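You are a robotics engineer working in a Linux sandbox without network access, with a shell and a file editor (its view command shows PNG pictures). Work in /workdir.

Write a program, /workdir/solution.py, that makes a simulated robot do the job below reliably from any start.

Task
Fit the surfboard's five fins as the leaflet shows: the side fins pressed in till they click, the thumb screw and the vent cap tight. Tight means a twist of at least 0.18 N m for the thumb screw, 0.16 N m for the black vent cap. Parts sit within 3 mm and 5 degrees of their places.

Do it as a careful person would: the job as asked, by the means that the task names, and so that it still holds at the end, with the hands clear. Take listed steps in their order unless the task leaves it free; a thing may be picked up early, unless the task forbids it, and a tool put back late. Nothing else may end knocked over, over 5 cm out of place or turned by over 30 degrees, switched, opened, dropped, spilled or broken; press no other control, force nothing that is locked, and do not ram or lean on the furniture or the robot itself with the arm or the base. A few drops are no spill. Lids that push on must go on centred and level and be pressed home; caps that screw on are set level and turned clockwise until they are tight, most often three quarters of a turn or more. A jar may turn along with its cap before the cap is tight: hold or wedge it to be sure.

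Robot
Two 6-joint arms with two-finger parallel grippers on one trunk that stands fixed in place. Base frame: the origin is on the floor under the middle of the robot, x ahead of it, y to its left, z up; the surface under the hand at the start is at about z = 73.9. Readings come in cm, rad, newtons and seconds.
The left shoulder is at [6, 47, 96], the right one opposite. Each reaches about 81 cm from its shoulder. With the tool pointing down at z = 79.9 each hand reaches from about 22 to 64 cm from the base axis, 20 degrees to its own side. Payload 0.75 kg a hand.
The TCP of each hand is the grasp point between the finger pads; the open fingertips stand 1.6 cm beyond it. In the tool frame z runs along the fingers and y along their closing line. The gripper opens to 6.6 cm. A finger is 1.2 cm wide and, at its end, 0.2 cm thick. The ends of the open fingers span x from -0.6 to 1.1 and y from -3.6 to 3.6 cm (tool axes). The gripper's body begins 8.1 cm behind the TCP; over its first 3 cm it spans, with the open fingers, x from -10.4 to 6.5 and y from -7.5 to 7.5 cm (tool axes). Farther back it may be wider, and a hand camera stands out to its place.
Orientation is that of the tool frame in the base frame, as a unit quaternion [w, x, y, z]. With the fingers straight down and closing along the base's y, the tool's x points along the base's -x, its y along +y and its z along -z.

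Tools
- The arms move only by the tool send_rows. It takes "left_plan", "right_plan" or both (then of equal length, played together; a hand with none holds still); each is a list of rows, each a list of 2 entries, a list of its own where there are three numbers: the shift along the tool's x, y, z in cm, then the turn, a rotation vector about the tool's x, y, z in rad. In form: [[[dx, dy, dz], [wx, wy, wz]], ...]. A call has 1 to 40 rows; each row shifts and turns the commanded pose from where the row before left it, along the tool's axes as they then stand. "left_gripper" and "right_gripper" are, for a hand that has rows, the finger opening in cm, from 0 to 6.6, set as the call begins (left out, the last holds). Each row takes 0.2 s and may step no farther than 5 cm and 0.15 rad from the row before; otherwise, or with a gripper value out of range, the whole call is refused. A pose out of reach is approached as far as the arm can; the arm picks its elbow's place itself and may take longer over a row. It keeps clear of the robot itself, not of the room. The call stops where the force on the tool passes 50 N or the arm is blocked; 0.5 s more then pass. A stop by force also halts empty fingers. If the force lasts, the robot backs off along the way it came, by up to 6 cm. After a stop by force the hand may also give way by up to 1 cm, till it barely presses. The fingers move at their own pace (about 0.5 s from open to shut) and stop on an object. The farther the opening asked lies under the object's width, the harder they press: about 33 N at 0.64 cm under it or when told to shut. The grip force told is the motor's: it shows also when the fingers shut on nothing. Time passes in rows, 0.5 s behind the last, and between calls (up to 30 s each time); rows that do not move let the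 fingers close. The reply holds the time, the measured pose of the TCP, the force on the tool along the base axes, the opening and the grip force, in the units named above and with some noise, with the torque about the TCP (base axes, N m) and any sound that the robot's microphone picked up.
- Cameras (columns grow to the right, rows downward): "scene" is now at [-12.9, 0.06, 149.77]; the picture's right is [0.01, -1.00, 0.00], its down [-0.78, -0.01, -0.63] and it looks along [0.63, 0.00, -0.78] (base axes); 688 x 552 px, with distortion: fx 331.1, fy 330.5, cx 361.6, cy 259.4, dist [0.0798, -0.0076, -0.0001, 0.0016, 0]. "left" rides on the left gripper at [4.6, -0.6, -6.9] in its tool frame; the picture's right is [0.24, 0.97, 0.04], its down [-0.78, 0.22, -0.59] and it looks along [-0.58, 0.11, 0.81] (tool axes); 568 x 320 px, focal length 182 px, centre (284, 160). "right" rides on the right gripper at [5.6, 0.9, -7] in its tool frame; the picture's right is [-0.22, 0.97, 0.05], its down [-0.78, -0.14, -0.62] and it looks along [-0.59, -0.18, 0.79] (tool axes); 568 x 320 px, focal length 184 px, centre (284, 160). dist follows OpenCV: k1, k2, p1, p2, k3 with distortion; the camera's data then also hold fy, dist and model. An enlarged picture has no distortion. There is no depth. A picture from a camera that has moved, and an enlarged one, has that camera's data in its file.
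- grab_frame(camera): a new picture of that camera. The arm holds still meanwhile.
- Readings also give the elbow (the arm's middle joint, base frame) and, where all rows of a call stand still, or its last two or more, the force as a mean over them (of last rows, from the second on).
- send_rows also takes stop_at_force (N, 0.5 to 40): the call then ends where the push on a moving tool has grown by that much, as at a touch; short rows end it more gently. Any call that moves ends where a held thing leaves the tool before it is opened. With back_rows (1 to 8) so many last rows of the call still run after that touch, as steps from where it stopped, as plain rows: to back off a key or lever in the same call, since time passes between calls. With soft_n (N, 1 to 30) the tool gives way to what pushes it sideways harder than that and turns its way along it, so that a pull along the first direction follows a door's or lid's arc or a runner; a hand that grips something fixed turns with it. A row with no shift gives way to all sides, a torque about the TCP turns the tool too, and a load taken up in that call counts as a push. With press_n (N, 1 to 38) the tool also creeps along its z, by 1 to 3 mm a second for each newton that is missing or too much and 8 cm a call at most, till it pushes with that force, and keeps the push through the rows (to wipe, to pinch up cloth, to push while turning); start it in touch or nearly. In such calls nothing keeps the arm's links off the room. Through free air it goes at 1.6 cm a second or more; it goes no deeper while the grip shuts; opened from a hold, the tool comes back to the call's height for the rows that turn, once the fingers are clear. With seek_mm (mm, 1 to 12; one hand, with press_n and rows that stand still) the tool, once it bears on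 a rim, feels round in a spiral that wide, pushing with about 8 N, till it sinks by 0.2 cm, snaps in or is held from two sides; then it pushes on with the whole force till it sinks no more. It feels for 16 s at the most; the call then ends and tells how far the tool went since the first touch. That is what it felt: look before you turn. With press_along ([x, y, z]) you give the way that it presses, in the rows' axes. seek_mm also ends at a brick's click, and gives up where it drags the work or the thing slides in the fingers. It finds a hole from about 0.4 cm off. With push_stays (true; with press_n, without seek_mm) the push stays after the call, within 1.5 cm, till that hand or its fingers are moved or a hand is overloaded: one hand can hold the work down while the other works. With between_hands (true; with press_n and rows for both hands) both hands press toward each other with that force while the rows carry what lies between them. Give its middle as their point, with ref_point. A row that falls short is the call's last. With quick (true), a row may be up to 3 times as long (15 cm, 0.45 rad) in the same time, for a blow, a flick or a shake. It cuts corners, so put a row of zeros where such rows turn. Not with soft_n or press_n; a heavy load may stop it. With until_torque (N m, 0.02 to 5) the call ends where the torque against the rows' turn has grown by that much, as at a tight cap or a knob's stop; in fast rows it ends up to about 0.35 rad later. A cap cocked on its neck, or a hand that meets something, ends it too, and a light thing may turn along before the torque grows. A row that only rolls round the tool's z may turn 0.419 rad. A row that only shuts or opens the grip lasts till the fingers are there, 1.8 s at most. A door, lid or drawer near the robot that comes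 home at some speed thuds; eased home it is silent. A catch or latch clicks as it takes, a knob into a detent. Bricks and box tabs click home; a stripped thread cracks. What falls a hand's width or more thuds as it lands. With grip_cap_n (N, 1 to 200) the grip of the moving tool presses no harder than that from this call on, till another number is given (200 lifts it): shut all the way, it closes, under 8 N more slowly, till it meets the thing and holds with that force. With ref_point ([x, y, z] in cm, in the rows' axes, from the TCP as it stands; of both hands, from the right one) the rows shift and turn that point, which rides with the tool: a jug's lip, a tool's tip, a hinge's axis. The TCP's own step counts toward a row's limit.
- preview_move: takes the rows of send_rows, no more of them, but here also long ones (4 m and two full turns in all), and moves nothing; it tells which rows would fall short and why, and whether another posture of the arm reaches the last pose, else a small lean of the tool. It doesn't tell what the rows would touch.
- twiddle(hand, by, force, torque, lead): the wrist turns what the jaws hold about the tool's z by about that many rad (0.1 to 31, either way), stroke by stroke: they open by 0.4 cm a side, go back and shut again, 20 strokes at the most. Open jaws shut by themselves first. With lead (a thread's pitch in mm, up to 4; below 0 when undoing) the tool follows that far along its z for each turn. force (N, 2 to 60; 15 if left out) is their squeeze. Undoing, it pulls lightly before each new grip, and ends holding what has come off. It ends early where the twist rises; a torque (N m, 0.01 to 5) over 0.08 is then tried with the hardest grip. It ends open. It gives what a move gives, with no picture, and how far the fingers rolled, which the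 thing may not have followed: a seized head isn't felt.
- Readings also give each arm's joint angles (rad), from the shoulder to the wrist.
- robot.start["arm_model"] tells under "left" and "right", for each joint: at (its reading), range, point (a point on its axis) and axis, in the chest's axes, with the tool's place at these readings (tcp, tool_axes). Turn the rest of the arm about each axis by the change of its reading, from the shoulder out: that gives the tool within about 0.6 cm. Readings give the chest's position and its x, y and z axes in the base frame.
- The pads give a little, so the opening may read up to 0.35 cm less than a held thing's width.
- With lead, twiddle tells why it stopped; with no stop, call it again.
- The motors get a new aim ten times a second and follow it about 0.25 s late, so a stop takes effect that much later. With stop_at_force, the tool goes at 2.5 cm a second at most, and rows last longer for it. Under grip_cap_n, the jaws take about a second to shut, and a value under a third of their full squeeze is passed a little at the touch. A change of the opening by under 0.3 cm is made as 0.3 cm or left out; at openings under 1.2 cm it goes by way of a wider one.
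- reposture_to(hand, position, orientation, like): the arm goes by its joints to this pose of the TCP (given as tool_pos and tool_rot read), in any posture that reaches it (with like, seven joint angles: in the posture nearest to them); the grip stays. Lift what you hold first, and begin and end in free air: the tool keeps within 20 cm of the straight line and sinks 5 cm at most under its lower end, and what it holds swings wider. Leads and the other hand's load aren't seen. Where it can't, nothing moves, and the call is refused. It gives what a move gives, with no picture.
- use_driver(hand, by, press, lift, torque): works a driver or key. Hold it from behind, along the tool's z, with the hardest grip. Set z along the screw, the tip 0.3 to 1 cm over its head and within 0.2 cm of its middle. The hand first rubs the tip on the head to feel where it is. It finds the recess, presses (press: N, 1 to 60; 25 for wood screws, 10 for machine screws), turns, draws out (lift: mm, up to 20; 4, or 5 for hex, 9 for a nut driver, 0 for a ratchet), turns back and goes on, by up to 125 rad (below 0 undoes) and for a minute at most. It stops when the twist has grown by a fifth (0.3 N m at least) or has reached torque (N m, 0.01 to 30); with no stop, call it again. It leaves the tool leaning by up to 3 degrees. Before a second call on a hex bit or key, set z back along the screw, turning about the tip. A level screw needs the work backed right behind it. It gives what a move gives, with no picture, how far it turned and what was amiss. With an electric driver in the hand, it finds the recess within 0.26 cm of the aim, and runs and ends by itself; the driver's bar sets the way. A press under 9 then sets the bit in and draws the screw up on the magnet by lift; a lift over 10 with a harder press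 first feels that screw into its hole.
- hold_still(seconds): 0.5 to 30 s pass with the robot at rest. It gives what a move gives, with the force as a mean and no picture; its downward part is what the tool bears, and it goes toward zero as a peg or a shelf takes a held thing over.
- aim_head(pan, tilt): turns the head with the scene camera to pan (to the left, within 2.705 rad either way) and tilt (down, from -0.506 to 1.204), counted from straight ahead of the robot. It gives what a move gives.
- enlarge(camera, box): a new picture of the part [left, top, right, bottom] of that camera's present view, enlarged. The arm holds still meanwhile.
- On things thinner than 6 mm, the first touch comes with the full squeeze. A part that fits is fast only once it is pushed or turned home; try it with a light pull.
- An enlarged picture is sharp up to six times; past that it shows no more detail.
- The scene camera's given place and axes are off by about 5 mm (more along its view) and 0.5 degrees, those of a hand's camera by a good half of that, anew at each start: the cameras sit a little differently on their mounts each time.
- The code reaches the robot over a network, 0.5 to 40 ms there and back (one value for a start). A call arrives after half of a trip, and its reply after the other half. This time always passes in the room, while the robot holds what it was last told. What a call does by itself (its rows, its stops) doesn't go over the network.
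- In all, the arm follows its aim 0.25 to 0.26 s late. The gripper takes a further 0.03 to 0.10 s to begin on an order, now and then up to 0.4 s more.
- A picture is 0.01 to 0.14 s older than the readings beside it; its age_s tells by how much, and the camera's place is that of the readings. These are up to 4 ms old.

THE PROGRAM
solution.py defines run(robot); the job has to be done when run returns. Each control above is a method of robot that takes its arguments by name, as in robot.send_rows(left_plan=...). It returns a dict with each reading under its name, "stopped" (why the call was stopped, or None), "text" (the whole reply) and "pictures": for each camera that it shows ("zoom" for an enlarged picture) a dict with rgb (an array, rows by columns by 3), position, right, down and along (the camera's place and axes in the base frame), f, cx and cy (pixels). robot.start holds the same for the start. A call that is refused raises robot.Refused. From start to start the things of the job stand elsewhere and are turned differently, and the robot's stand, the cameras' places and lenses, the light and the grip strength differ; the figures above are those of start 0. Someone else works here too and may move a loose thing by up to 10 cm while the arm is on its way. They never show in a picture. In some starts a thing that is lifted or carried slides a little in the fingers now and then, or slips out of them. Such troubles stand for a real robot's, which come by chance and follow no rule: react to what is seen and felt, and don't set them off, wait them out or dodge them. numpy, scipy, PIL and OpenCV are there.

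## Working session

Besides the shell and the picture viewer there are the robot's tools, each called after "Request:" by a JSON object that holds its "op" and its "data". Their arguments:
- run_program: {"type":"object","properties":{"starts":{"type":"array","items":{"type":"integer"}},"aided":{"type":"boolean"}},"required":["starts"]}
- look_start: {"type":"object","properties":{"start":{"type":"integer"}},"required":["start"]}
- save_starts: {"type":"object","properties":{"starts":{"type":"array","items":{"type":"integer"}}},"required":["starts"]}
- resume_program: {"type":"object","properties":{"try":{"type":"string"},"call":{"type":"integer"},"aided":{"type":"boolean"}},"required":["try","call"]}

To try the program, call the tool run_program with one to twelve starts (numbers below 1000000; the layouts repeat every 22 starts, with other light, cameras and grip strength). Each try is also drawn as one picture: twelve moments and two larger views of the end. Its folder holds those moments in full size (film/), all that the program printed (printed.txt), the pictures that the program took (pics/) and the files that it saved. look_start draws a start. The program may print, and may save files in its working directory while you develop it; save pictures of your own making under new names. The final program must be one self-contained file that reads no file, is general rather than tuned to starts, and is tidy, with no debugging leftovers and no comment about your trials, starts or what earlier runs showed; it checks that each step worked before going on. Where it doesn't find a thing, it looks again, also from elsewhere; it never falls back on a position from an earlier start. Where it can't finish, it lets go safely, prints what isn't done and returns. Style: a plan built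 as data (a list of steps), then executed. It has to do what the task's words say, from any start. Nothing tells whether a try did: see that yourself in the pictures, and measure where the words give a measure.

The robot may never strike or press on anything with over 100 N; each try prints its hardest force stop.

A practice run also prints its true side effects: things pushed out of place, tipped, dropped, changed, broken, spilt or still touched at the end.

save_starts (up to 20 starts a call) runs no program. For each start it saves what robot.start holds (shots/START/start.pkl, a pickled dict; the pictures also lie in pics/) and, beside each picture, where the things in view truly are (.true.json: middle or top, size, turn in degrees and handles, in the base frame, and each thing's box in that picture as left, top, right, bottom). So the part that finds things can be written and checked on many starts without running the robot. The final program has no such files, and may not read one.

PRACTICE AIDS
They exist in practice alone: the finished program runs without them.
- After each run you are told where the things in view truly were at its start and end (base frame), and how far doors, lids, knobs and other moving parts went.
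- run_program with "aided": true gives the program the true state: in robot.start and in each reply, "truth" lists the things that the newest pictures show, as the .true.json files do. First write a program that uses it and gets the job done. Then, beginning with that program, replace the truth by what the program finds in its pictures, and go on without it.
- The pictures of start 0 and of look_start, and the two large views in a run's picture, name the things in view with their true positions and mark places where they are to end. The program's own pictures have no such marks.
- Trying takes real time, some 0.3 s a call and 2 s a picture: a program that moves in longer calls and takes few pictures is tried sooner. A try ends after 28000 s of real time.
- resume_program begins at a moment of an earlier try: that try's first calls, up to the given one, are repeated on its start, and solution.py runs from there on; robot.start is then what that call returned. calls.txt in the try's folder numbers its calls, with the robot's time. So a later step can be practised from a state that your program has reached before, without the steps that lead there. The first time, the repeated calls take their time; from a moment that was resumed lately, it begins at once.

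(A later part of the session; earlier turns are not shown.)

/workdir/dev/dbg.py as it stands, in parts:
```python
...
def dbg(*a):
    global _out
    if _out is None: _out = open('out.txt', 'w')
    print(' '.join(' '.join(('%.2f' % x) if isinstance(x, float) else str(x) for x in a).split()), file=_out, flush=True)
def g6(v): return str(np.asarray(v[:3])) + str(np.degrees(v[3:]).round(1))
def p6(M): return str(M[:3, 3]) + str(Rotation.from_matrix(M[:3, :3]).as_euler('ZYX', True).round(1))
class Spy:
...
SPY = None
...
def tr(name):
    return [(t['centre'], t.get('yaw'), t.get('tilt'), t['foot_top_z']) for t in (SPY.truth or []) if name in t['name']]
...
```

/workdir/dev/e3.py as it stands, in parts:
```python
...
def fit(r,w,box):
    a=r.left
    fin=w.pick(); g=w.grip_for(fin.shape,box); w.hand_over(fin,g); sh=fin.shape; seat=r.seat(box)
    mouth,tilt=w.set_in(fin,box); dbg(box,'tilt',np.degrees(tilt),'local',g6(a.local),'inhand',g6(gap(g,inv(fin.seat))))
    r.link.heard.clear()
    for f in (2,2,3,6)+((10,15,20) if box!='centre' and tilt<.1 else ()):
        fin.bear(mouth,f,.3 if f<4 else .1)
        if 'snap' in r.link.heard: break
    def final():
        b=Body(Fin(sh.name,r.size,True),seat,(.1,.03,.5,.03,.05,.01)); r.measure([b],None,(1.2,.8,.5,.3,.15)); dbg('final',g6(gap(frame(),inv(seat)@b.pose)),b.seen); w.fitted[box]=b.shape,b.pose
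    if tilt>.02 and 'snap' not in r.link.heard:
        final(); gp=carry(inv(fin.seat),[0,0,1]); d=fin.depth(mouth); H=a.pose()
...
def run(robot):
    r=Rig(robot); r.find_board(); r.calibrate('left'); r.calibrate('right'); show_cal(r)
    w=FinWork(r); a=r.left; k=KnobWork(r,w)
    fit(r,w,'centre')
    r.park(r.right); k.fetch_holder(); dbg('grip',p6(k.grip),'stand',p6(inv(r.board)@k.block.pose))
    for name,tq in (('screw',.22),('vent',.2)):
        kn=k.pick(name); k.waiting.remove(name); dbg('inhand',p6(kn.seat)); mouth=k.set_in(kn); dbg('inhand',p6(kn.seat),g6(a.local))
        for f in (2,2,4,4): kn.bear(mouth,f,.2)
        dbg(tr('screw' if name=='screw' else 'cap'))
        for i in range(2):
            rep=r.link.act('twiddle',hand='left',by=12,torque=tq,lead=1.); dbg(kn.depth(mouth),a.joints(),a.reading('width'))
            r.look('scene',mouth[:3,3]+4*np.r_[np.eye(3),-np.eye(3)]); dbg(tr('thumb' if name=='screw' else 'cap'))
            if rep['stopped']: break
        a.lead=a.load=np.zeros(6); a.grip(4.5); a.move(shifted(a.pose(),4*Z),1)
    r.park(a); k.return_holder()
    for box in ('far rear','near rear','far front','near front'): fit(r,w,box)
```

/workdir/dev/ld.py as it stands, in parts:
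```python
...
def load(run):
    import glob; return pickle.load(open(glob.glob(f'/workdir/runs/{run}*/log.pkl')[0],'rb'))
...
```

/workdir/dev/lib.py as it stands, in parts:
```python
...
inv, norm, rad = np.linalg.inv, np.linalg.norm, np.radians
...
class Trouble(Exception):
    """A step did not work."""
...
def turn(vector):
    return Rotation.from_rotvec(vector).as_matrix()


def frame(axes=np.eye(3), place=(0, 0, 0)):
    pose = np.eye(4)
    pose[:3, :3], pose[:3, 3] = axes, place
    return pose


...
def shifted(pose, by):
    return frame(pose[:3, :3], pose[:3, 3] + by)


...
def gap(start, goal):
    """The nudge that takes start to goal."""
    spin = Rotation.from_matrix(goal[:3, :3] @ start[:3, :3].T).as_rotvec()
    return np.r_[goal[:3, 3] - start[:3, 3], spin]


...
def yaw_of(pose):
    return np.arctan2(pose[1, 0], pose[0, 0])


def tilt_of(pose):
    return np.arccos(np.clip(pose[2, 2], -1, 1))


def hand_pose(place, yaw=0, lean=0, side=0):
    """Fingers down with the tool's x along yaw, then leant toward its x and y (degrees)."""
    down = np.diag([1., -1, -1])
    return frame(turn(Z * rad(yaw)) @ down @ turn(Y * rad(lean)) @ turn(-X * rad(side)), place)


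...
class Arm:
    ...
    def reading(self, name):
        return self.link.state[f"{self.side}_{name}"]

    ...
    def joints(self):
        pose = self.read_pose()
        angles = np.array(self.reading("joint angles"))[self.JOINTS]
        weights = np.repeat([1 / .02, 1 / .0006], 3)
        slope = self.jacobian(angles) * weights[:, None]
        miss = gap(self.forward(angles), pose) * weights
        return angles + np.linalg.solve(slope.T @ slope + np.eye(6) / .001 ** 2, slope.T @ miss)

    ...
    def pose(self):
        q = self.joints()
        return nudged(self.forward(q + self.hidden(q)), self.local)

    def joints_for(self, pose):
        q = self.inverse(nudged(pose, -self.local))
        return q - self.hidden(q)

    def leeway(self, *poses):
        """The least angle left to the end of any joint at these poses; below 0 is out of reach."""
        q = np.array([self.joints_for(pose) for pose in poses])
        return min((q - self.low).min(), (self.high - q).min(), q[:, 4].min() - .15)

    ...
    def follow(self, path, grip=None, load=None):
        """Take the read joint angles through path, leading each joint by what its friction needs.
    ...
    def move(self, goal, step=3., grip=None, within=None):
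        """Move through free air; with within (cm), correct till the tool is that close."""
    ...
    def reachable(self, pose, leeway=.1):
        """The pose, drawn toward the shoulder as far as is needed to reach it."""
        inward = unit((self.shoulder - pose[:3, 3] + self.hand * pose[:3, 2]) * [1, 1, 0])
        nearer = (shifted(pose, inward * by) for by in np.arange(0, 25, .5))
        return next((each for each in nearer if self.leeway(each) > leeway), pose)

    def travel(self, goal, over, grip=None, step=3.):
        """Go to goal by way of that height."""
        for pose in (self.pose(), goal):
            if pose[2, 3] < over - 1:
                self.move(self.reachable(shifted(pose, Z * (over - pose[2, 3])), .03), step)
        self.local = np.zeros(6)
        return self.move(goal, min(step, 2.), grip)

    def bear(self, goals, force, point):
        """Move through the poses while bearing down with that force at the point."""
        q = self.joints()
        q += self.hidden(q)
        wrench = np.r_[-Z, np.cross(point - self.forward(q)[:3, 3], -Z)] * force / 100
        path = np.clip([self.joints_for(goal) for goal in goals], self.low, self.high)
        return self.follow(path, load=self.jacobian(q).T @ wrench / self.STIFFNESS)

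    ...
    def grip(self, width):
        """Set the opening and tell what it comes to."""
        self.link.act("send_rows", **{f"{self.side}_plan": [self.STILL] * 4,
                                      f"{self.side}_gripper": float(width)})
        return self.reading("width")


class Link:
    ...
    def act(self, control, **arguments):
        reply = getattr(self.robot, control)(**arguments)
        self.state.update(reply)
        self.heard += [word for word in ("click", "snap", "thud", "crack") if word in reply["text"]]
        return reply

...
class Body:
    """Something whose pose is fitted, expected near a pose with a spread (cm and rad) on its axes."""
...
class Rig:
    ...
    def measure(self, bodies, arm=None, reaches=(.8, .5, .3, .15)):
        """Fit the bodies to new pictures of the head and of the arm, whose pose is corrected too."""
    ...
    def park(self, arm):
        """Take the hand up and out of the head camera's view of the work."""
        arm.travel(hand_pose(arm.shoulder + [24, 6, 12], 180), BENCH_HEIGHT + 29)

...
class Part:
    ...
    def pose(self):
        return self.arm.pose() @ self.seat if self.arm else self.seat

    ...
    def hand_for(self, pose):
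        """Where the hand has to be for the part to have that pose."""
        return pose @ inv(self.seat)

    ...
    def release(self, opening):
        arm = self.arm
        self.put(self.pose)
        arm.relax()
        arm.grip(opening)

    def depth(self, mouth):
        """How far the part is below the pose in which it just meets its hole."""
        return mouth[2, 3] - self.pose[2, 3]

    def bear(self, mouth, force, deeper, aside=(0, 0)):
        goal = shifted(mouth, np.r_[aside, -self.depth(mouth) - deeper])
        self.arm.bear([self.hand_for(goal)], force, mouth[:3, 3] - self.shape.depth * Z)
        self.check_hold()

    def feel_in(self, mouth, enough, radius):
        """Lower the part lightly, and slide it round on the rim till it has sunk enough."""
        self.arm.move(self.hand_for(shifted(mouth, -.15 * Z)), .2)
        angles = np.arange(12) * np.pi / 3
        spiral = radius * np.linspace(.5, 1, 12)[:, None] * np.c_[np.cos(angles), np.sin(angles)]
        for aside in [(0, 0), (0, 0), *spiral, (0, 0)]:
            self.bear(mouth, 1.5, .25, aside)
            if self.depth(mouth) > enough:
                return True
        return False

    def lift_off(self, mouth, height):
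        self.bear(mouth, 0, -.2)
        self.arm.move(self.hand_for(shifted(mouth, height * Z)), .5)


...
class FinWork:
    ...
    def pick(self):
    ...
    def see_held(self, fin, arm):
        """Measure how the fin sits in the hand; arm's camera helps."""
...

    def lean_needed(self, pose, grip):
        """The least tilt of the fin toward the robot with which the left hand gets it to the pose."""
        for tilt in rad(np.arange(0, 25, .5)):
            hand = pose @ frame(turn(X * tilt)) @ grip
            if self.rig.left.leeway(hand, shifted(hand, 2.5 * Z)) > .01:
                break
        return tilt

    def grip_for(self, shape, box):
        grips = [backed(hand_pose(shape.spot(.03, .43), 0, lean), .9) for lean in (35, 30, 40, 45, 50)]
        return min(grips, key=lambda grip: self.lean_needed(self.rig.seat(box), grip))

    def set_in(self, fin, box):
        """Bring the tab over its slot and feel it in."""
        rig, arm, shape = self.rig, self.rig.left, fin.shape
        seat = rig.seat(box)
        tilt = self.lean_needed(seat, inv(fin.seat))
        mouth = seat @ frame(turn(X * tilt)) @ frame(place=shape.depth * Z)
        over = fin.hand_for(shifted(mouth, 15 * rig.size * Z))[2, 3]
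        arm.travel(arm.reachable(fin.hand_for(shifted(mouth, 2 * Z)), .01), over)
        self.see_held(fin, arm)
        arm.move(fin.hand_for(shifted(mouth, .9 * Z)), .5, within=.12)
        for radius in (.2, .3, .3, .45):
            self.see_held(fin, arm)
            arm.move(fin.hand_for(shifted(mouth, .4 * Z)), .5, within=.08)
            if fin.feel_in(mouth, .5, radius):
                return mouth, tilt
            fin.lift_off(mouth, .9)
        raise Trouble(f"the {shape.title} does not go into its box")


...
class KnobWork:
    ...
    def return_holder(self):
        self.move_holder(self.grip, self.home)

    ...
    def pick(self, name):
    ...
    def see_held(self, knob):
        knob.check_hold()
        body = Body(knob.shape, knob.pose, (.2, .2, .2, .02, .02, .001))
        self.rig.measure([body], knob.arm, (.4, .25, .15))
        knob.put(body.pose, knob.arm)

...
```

View /workdir/pics/a.png

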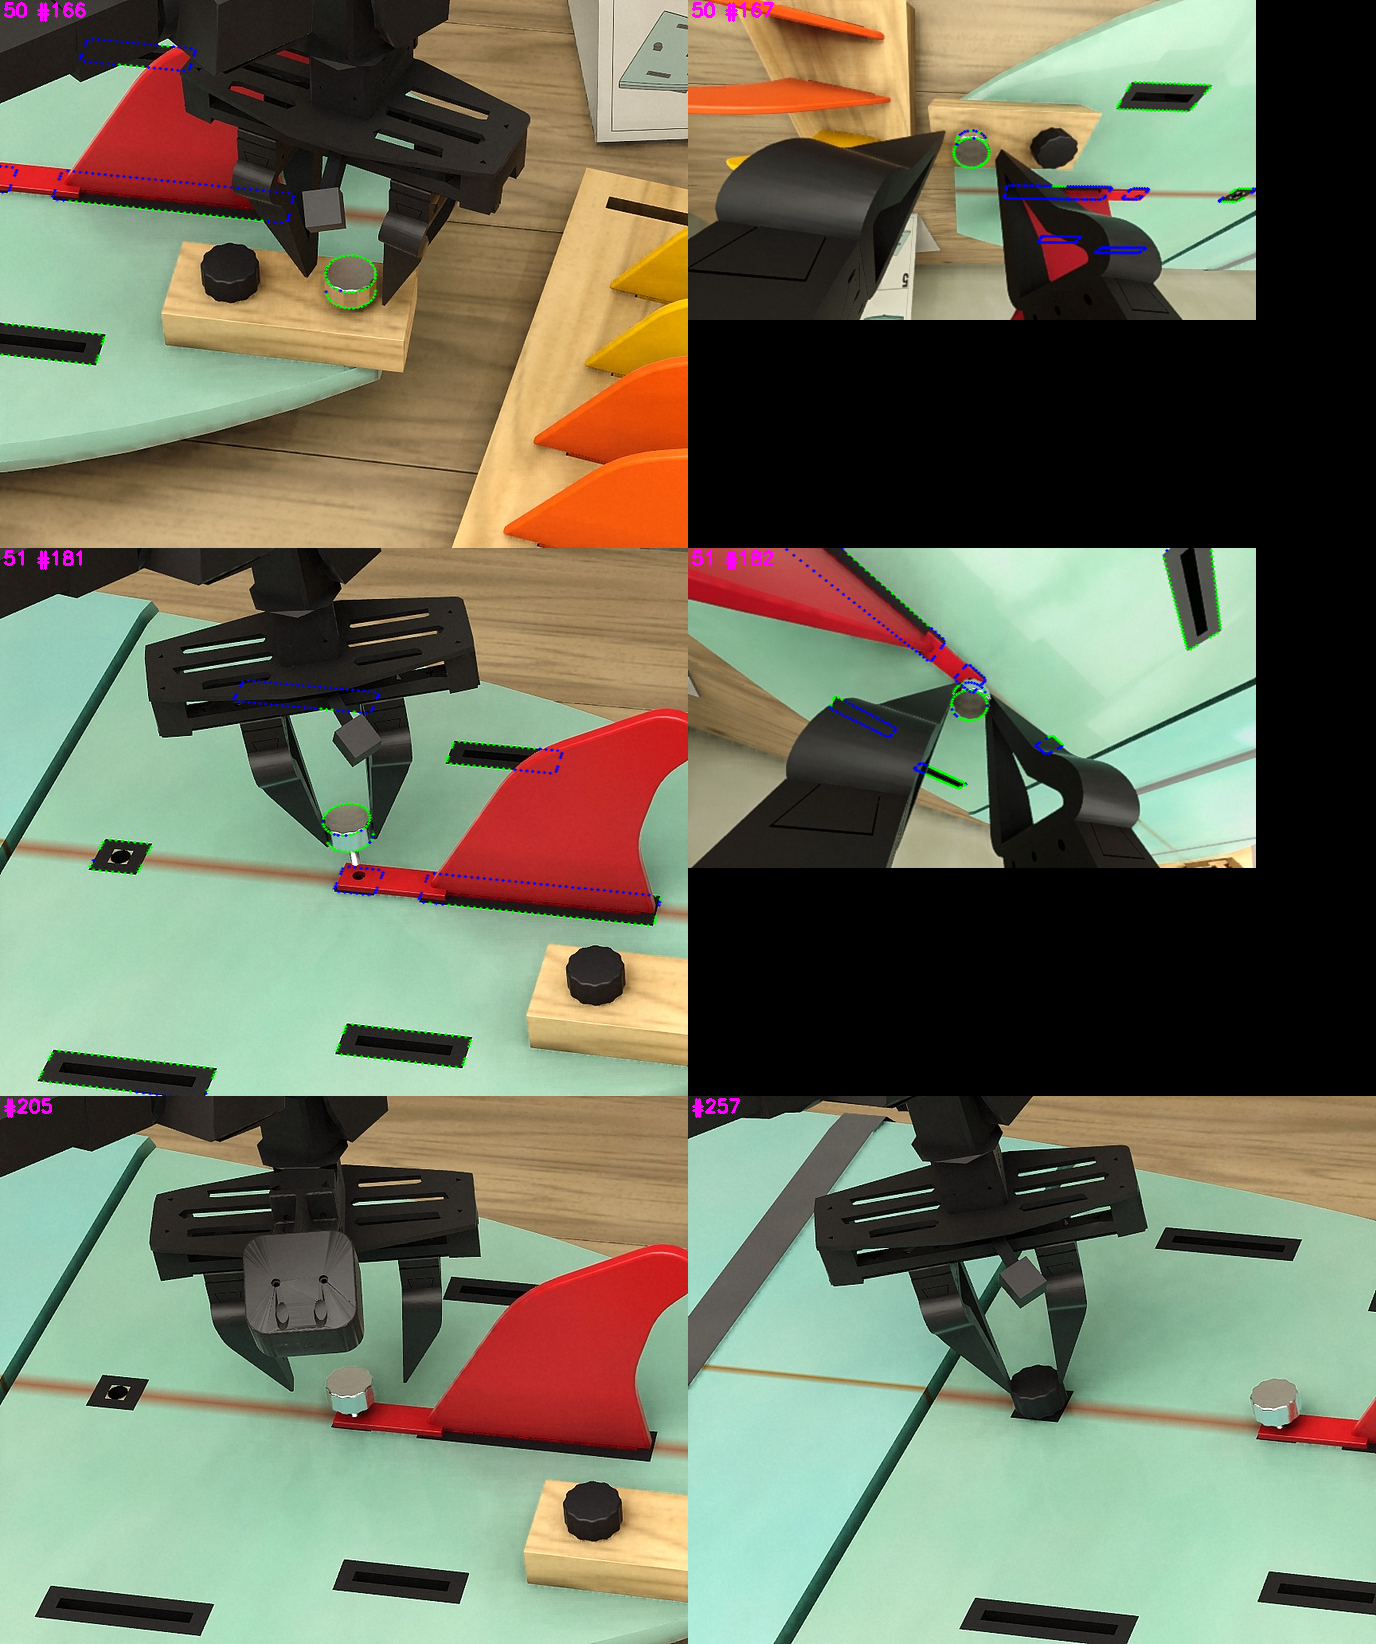

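```bash
cd /workdir && cat >> dev/dbg.py <<'E'
import io as _io, base64 as _b64, zlib as _zl
class _P(_pk.Pickler):
    def persistent_id(s, o):
        if isinstance(o, Spy): return 'SPY'
        if isinstance(o, type) and globals().get(o.__name__) is o and o.__module__ == __name__: return o.__name__
        if isinstance(o, np.ndarray) and o.ndim == 3 and o.size > 1e5: return 'NONE'
class _U(_pk.Unpickler):
    def persistent_load(s, k): return None if k == 'NONE' else globals()[k]
def ck(tag, *objs):
    f = _io.BytesIO(); _P(f).dump((SPY.n + SPY.base, objs)); open('ck_%d_%s.bin' % (SPY.n + SPY.base, tag.replace(' ', '_')), 'wb').write(_b64.b64encode(_zl.compress(f.getvalue())))
def restore():
    SPY.base, objs = _U(_io.BytesIO(_zl.decompress(_b64.b64decode(CK)))).load(); return objs
Spy.base = 0
E
cat > dev/build.sh <<'E'
#!/bin/bash
# build.sh [experiment.py [checkpoint]]  -> dev build ;  build.sh final -> clean build
cd /workdir
if [ "$1" = final ]; then cat src/[0-9]*.py > solution.py
else (cat src/[0-9]*.py; [ -n "$1" ] && cat "$1"; cat dev/dbg.py; [ -n "$2" ] && echo "CK='$(cat $2)'" || echo "CK=None") > solution.py; fi
(cat src/[0-9]*.py) > dev/lib.py
python -c "import ast;ast.parse(open('solution.py').read())"
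E
python - <<'E'
import re
p='/workdir/src/45_part.py'; s=open(p).read()
a=s.index('    def feel_in'); b=s.index('    def lift_off')
s=s[:a]+'''    def feel_in(self, mouth, enough, spread):
        """Lower the part lightly; where it meets a rim, try again beside that, till it has sunk enough."""
        angles = 2.4 * np.arange(9)
        for aside in spread * np.sqrt(np.linspace(0, 1, 9))[:, None] * np.c_[np.cos(angles), np.sin(angles)]:
            self.arm.move(self.hand_for(shifted(mouth, np.r_[aside, -self.depth(mouth)])), .3, within=.05)
            before = -np.inf
            while self.depth(mouth) > before + .05 or self.depth(mouth) < -.3:
                before = self.depth(mouth)
                self.bear(mouth, 1, .22, aside)
                if self.depth(mouth) > enough:
                    return True
            self.bear(mouth, 0, -.2, aside)
        return False

'''+s[b:]
open(p,'w').write(s)
p='/workdir/src/50_fins.py'; s=open(p).read()
a=s.index('    def lean_needed'); b=s.index('    def grip_for')
s=s[:a]+'''    def lean_needed(self, pose, grip, spare=.5):
        """The least tilt of the fin toward the robot with which the left hand gets it to the pose."""
        for tilt in rad(np.arange(0, 25, .5)):
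            hand = pose @ frame(turn(X * tilt), spare * Y) @ grip
            if self.rig.left.leeway(hand, shifted(hand, 2.5 * Z)) > 0:
                break
        return tilt

'''+s[b:]
a=s.index('    def set_in')
s=s[:a]+'''    def mouth(self, fin, box):
        """The pose in which the held fin's tab meets its slot."""
        seat = self.rig.seat(box)
        return seat @ frame(turn(X * self.lean_needed(seat, inv(fin.seat)))) @ frame(place=fin.shape.depth * Z)

    def set_in(self, fin, box):
        """Bring the tab over its slot and feel it in."""
        rig, arm, shape = self.rig, self.rig.left, fin.shape
        hand = fin.hand_for(self.mouth(fin, box))
        arm.travel(arm.reachable(shifted(hand, 2 * Z), .02), hand[2, 3] + 15 * rig.size)
        self.see_held(fin, arm)
        arm.move(fin.hand_for(shifted(self.mouth(fin, box), .9 * Z)), .5, within=.12)
        for spread in (.2, .3, .4):
            self.see_held(fin, arm)
            mouth = self.mouth(fin, box)
            arm.move(fin.hand_for(shifted(mouth, .3 * Z)), .5, within=.08)
            if fin.feel_in(mouth, .45, spread):
                return mouth
            fin.lift_off(mouth, .9)
        raise Trouble(f"the {shape.title} does not go into its box")


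'''
open(p,'w').write(s)
p='/workdir/src/60_knobs.py'; s=open(p).read()
a=s.index('        for radius in (.2')
s=s[:a]+'''        for spread in (.15, .2, .3):
            self.see_held(knob)
            arm.move(knob.hand_for(shifted(mouth, .3 * Z)), .5, within=.07)
            if knob.feel_in(mouth, plate + .4, spread):
                return mouth
            knob.lift_off(mouth, .8)
        raise Trouble(f"the {shape.title} does not go into its hole")


'''
open(p,'w').write(s)
p='/workdir/dev/e3.py'; s=open(p).read()
s=s.replace("mouth,tilt=w.set_in(fin,box);","ck('held '+box,r,w,fin,g); mouth=w.set_in(fin,box); tilt=tilt_of(mouth);")
a=s.index("    for name,tq in")
s=s[:a]+'''    ck('fetched',r,w,k)
    for name in ('screw','vent'):
        kn=k.pick(name); k.waiting.remove(name); dbg('inhand',p6(kn.seat)); mouth=k.set_in(kn); dbg('inhand',p6(kn.seat),g6(a.local))
        for f in (2,2,2): kn.bear(mouth,f,.2)
        ck('in '+name,r,w,k,kn,mouth); nm='thumb' if name=='screw' else 'cap'; dbg(tr(nm))
        sh=kn.shape; z=kn.pose[2,3]; kn.release(sh.thick+1.2); seat=r.seat(name)
        for stroke in range(7):
            b=Body(sh,frame(place=np.r_[seat[:2,3],z]),(.03,.03,.3,.001,.001,.001)); r.measure([b],a,(.5,.3,.15)); z=b.pose[2,3]; dbg('seen',b.seen,b.pose[:3,3]-seat[:3,3],g6(a.local),tr(nm))
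            q=a.joints(); q1=a.joints_for(hand_pose(b.pose[:3,3]+1.3*Z,180)); q1[5]=-2.85
            a.follow(np.linspace(q,q1,int(abs(q1-q).max()/.14)+3)[1:])
            G=hand_pose(b.pose[:3,3]+1.3*Z,np.degrees(yaw_of(a.pose()))); a.move(G,.3,within=.06); a.grip(0); out=[]
            for i in range(19):
                rep=r.link.act('send_rows',left_plan=[[[0,0,0],[0,0,.1]]]*3); out.append(rep['left_ft_torque'][2])
            dbg(np.array(out),a.reading('width'),a.reading('finger_force'),g6(gap(G,a.pose())),a.joints()[5],a.reading('contact_force'))
            a.grip(sh.thick+1.2); q=a.joints(); q1=q.copy(); q1[5]=0.; a.follow(np.linspace(q,q1,22)[1:])
            if min(np.abs(out))>.15 or 'crack' in r.link.heard: break
        a.move(shifted(a.pose(),4*Z),1)
    r.park(a); k.return_holder(); ck('returned',r,w,k)
    for box in ('far rear','near rear','far front','near front'): fit(r,w,box); ck('done '+box,r,w,k)
'''
open(p,'w').write(s)
E
dev/build.sh dev/e3.py
```

```text
(no output)
```

Request:
{"op": "run_program", "data": {"starts": [15], "aided": true}}

```text
start 15: the program ran to its end; ended at 1546 s after 1310 calls; force stops 0; side effects: fin screw was turned back after it was tightened; picture: runs/013_start15/film.png
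truly, at the start (base frame, cm): red centre fin middle [62.3, -9.8, 82.3], turned -102.0 degrees; orange fin middle [38.6, -6.8, 81.3], turned -102.0 degrees; orange fin middle [44.3, -8.0, 81.3], turned -102.0 degrees; yellow fin middle [50.1, -9.0, 80.0], turned -102.0 degrees; yellow fin middle [55.7, -10.2, 80.0], turned -102.0 degrees; thumb screw middle [43.0, -26.0, 76.6], turned 43.0 degrees; black vent cap middle [48.3, -23.8, 76.6], turned -30.0 degrees; screw holder middle [45.7, -24.9, 75.3], turned -68.0 degrees; fin holder middle [50.3, -8.0, 75.4], turned -102.0 degrees
truly, at the end (base frame, cm): red centre fin middle [55.0, 18.5, 88.5], turned -93.0 degrees; orange fin middle [41.2, 34.1, 87.5], turned -93.0 degrees; orange fin middle [70.3, 32.7, 87.5], turned -93.0 degrees; yellow fin middle [44.3, 21.6, 86.2], turned -93.0 degrees; yellow fin middle [66.0, 20.6, 86.2], turned -93.0 degrees; thumb screw middle [55.5, 27.4, 83.9], turned 76.0 degrees; black vent cap middle [56.1, 40.5, 83.5], turned 139.0 degrees; screw holder middle [45.7, -24.9, 75.3], turned -68.0 degrees; fin holder middle [50.3, -8.0, 75.4], turned -102.0 degrees
```

```bash
cd /workdir && ls runs/013_start15 | tr '\n' ' '; wc -l runs/013_start15/out.txt; head -100 runs/013_start15/out.txt | cut -c1-250
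```

```text
calls.txt ck_1018_held_near_rear.bin ck_1043_done_near_rear.bin ck_1076_held_far_front.bin ck_1247_done_far_front.bin ck_1282_held_near_front.bin ck_1310_done_near_front.bin ck_154_fetched.bin ck_329_in_screw.bin ck_595_in_vent.bin ck_83_held_centre.bin ck_861_returned.bin ck_899_held_far_rear.bin ck_987_done_far_rear.bin film film.png log.pkl out.txt pics printed.txt solution.py 581 runs/013_start15/out.txt
size 96.62 board [54.2 17.9 83.2][-92.4 0. 0. ] bench 74.31 head [-0.82 1.38 -0.49 0.32 -2.21 -0.36]
left off [-0.64 0.11 -0.42 0.83 3.62 -1.19] flex [ 0. -0. -0.01 -0.28 -0.09 0. ] eye [ 0.24 -0.21 0.08][ 0. -0.2 0. ]
right off [-0.34 -0.01 0.26 1.74 1.23 0.65] flex [-0. -0.01 -0.03 -0.52 0.11 0. ] eye [-0.2 -0.33 0.24][-0.1 0. 0. ]
res s0.4 l0.7 l1.8 l1.8 l0.6 l0.9 l1.6 l1.3 l0.9 l1.3 r1.9 r1.4 r1.8 r1.4 r0.8 r0.7 r1.2
#104 f 1 [-0.05 -0.04 -0.17][-0.2 0.1 -0.1] F [-1 0 0]
#105 f 1 [ 0.03 -0.06 -0.45][-0. 0.1 -0. ] F [ 1 -1 -1]
#106 f 1 [ 0. -0.07 -0.63][ 0. 0.1 -0.1] F [1 0 1]
centre tilt 0.00 local [-0. -0.01 0.09][ 0.2 0.2 -0. ] inhand [0.02 0.02 0.05][0.2 0.1 0.3]
#107 f 2 [-0.01 -0.05 -1.08][ 0. 0. -0.1] F [ 1 -1 1]
#108 f 2 [-0.03 -0.05 -1.5 ][ 0. 0. -0.1] F [ 0 -1 1]
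#109 f 3 [ 0.08 0.03 -1.53][ 0. -0.6 0.3] F [-4 1 5]
#110 f 6 [ 0.08 0.01 -1.52][-0.1 -0.3 0.3] F [-2 2 6]
final [-0.04 -0. -0.12][-1.5 0.1 -0.4] {'scene': np.float64(0.8820754716981132)}
#144 f 1.50 [0.07 0.01 0.14][-0.1 -0.2 -0.2] F [-3 -4 0]
#145 f 1.50 [ 0.01 0.09 -0.13][ 0.2 0. -0. ] F [-5 -6 2]
#146 f 1.50 [ 0.11 -0.02 -0.14][ 0.1 -0.3 -0. ] F [-6 -6 4]
#147 f 1.50 [ 0.12 -0.08 -0.14][ 0.1 -0.5 -0.4] F [4 4 1]
#148 f 1.50 [ 0.11 -0.05 -0.11][ 0.1 -0.7 -0.1] F [2 3 5]
grip [-0.64 0. -0.3 ][180. 40. 180.] stand [ 9.01 -7.28 2.15][179.7 -0.5 -0. ]
inhand [ 0.08 -0.01 1.35][ 72.7 0.7 -179.3]
#190 f 1 [ 0.11 0.08 -0.33][ 0.2 -0.3 0.1] F [-4 2 3]
#191 f 1 [-0.02 0.01 -0.33][ 0.1 -0.1 0. ] F [-2 1 12]
#192 f 0 [ 0.1 0.07 -0.27][ 0.1 -0.2 0. ] F [ 4 -1 -2]
#194 f 1 [-0.04 0.04] [ 0.05 0.05 -0.32][-0. 0. -0.1] F [-5 2 7]
#195 f 0 [-0.04 0.04] [ 0.16 0.11 -0.14][ 0.3 -0.3 -0. ] F [ 0 0 -3]
#201 f 1 [ 0.01 -0.07] [-0.22 0.08 -0.34][0. 0.3 0. ] F [ 0 -1 7]
#202 f 1 [ 0.01 -0.07] [-0.23 0.07 -0.35][-0. 0.4 0. ] F [-1 -1 10]
#203 f 0 [ 0.01 -0.07] [-0.15 0.03 -0.12][-0.2 0.3 -0.1] F [ 3 -2 -3]
#209 f 1 [0.06 0.07] [-0.03 -0.12 -0.3 ][-0.1 -0. 0.2] F [-4 1 4]
#210 f 1 [0.06 0.07] [-0.06 -0.13 -0.31][-0. 0.1 0. ] F [0 0 7]
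#211 f 0 [0.06 0.07] [ 0.16 -0.06 -0.15][ 0.2 -0.3 -0. ] F [ 2 0 -4]
#216 f 1 [-0.1 -0.02] [ 0.15 0.09 -0.32][ 0.1 -0.2 0.2] F [-4 2 6]
#217 f 1 [-0.1 -0.02] [ 0.15 0.07 -0.32][-0.1 -0.2 0.2] F [-3 2 7]
#218 f 0 [-0.1 -0.02] [ 0.15 0.07 -0.24][ 0. -0.2 0.1] F [ 2 -1 -4]
#225 f 1 [ 0.1 -0.06] [-0.09 -0.15 -0.38][-0. -0. 0.] F [-2 2 4]
#226 f 1 [ 0.1 -0.06] [-0.09 -0.15 -0.4 ][-0.1 -0. 0. ] F [-3 2 4]
#227 f 0 [ 0.1 -0.06] [-0.07 -0.11 -0.16][-0.1 0. 0.1] F [ 2 -2 -3]
#234 f 1 [-0.03 0.13] [ 0.17 0. -0.33][ 0.2 -0.1 -0.2] F [-4 1 6]
#235 f 0 [-0.03 0.13] [ 0.04 -0.06 -0.02][-0. -0. -0.2] F [ 4 -1 -2]
#240 f 1 [-0.06 -0.12] [-0.05 0.2 -0.34][0.1 0. 0. ] F [-1 0 2]
#241 f 1 [-0.06 -0.12] [-0.07 0.19 -0.35][-0. 0.1 0. ] F [-4 1 8]
#242 f 0 [-0.06 -0.12] [-0.02 0.11 -0.14][-0. -0.1 -0. ] F [ 1 -1 -2]
#246 f 1 [0.14 0.05] [-0.15 -0.15 -0.1 ][-0.1 0.4 0. ] F [ 5 -2 -2]
#247 f 0 [0.14 0.05] [-0.03 -0.17 0.27][-0. -0. 0.] F [ 1 -1 -3]
#248 f 0 [-0.11 -0.06 0.65][0.1 0.3 0. ] F [ 6 -3 -2]
#261 f 1 [-0.02 -0.07 -0.08][ 0.3 0.1 -0.1] F [-2 1 1]
#262 f 1 [-0.06 -0.14 -0.18][-0.2 0.1 0. ] F [0 0 0]
#263 f 1 [-0.09 -0.11 -0.32][-0.1 0.2 -0.1] F [0 0 6]
#264 f 1 [-0.09 -0.11 -0.32][-0.1 0.2 -0.1] F [-1 1 5]
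#265 f 0 [-0.02 -0.01 -0.1 ][-0. 0.1 -0.1] F [ 6 -2 -2]
#268 f 1 [-0.05 0.05] [ 0.06 0.02 -0.3 ][0. 0. 0.] F [0 1 6]
#269 f 1 [-0.05 0.05] [ 0.06 -0.01 -0.33][-0.1 0. 0.1] F [ 0 0 12]
#270 f 0 [-0.05 0.05] [ 0.03 0.06 -0.06][0.2 0.2 0.2] F [ 4 -2 -2]
#273 f 1 [ 0.01 -0.1 ] [-0.16 0. -0.29][ 0. -0.1 0. ] F [-2 2 2]
#274 f 1 [ 0.01 -0.1 ] [-0.21 -0.02 -0.26][ 0.2 0.2 -0.1] F [ 6 -1 -2]
#275 f 0 [ 0.01 -0.1 ] [-0.08 -0.02 0.05][-0.1 0.3 -0.1] F [ 3 -1 -2]
#277 f 1 [0.07 0.1 ] [-0.1 -0.21 -0.15][-0.2 0.4 -0.1] F [-1 1 0]
#278 f 1 [0.07 0.1 ] [ 0.04 -0.19 -0.52][-0. -0.1 0. ] F [-2 1 0]
#279 f 1 [0.07 0.1 ] [ 0.05 -0.19 -0.61][ 0.1 -0.2 0. ] F [-2 2 0]
#280 f 1 [0.07 0.1 ] [-0.05 -0.18 -0.67][0.1 0.2 0. ] F [ 4 -2 -2]
#281 f 1 [0.07 0.1 ] [-0.04 -0.24 -0.73][-0.2 0.3 0.1] F [ 7 -2 -1]
#282 f 1 [0.07 0.1 ] [-0.04 -0.22 -0.75][-0.2 0.3 0.1] F [-1 1 3]
#283 f 0 [0.07 0.1 ] [-0.02 -0.18 -0.37][-0. 0.1 -0.1] F [ 4 -2 -2]
#290 f 1 [-0.14 -0.02] [-0.06 0.12 -0.33][-0.2 0.2 -0.1] F [ 1 -1 11]
#291 f 0 [-0.14 -0.02] [ 0.12 0.2 -0.22][ 0.2 -0.2 -0.1] F [ 3 -2 -4]
#296 f 1 [ 0.13 -0.08] [-0.23 -0.1 -0.32][-0.2 0.1 -0.3] F [-1 1 4]
#297 f 1 [ 0.13 -0.08] [-0.22 -0.13 -0.34][ 0.1 0.2 -0.1] F [-5 2 6]
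#298 f 0 [ 0.13 -0.08] [-0.19 -0.03 -0.1 ][ 0.1 0. -0.1] F [ 1 0 -3]
#305 f 1 [-0.05 0.17] [ 0.26 -0.07 -0.33][ 0. -0.3 0.1] F [-2 1 7]
#306 f 0 [-0.05 0.17] [ 0.23 0.02 -0.23][ 0. -0.3 0.1] F [ 2 -1 -4]
#313 f 1 [-0.09 -0.17] [-0.09 0.11 -0.33][-0.1 0.1 0.2] F [-1 1 7]
#314 f 1 [-0.09 -0.17] [-0.09 0.1 -0.33][-0.2 0. 0.2] F [0 0 8]
#315 f 0 [-0.09 -0.17] [-0.06 0.16 -0.03][-0.1 0.1 -0.1] F [ 4 -2 -1]
#322 f 1 [0.19 0.07] [-0.16 -0.21 -0.29][-0.2 0.2 0.1] F [0 0 1]
#323 f 1 [0.19 0.07] [-0.16 -0.2 -0.47][-0.1 0.2 0. ] F [-1 -1 1]
#324 f 1 [0.19 0.07] [-0.15 -0.18 -0.58][-0.1 0.3 0. ] F [0 0 2]
#325 f 1 [0.19 0.07] [-0.12 -0.2 -0.75][-0.1 0.1 -0. ] F [-1 0 1]
#326 f 1 [0.19 0.07] [-0.11 -0.23 -0.77][-0.2 0. -0.1] F [-1 2 4]
inhand [ 0.05 -0.08 1.35][ 72.6 0.9 -179. ] [-0.05 0.07 0.04][-0.2 -0.1 -0. ]
#327 f 2 [-0.06 -0.24 -0.99][-0.3 0.5 0.1] F [ 7 -2 -2]
#328 f 2 [-0.07 -0.24 -1.16][-0.3 0.4 0.4] F [3 1 2]
#329 f 2 [-0.07 -0.25 -1.16][-0.3 0.4 0.4] F [3 0 4]
[([55.5, 27.4, 83.9], 149.0, 0, [82.3, 85.5])]
seen {'scene': np.float64(0.7962962962962963), 'left': np.float64(0.75)} [-0. 0. 1.95] [-0.06 0.04 0.09][-0.2 -0.1 -0.1] [([55.5, 27.4, 83.9], 149.0, 0, [82.4, 85.5])]
#341 send_rows ['left hand out of reach, approached as far as the arm can: row 3 (row 3: joint 6 at its end (1 is at the shoulder); short by 0.1 cm and 0.087 rad)']
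#342 send_rows ['left hand out of reach, approached as far as the arm can: row 1 (row 1: joint 6 at its end (1 is at the shoulder); short by 0.1 cm and 0.087 rad)']
#343 send_rows ['left hand out of reach, approached as far as the arm can: row 1 (row 1: joint 6 at its end (1 is at the shoulder); short by 0.1 cm and 0.087 rad)']
#344 send_rows ['left hand out of reach, approached as far as the arm can: row 1 (row 1: joint 6 at its end (1 is at the shoulder); short by 0.1 cm and 0.087 rad)']
#345 send_rows ['left hand out of reach, approached as far as the arm can: row 1 (row 1: joint 6 at its end (1 is at the shoulder); short by 0.1 cm and 0.087 rad)']
#346 send_rows ['left hand out of reach, approached as far as the arm can: row 1 (row 1: joint 6 at its end (1 is at the shoulder); short by 0.1 cm and 0.087 rad)']
#347 send_rows ['left hand out of reach, approached as far as the arm can: row 1 (row 1: joint 6 at its end (1 is at the shoulder); short by 0.1 cm and 0.087 rad)']
#348 send_rows ['left hand out of reach, approached as far as the arm can: row 1 (row 1: joint 6 at its end (1 is at the shoulder); short by 0.1 cm and 0.087 rad)']
#349 send_rows ['left hand out of reach, approached as far as the arm can: row 1 (row 1: joint 6 at its end (1 is at the shoulder); short by 0.1 cm and 0.087 rad)']
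#350 send_rows ['left hand out of reach, approached as far as the arm can: row 1 (row 1: joint 6 at its end (1 is at the shoulder); short by 0.1 cm and 0.087 rad)']
#351 send_rows ['left hand out of reach, approached as far as the arm can: row 1 (row 1: joint 6 at its end (1 is at the shoulder); short by 0.1 cm and 0.087 rad)']
#352 send_rows ['left hand out of reach, approached as far as the arm can: row 1 (row 1: joint 6 at its end (1 is at the shoulder); short by 0.1 cm and 0.087 rad)']
#353 send_rows ['left hand out of reach, approached as far as the arm can: row 1 (row 1: joint 6 at its end (1 is at the shoulder); short by 0.1 cm and 0.087 rad)']
#354 send_rows ['left hand out of reach, approached as far as the arm can: row 1 (row 1: joint 6 at its end (1 is at the shoulder); short by 0.1 cm and 0.087 rad)']
#355 send_rows ['left hand out of reach, approached as far as the arm can: row 1 (row 1: joint 6 at its end (1 is at the shoulder); short by 0.1 cm and 0.087 rad)']
#356 send_rows ['left hand out of reach, approached as far as the arm can: row 1 (row 1: joint 6 at its end (1 is at the shoulder); short by 0.1 cm and 0.087 rad)']
```

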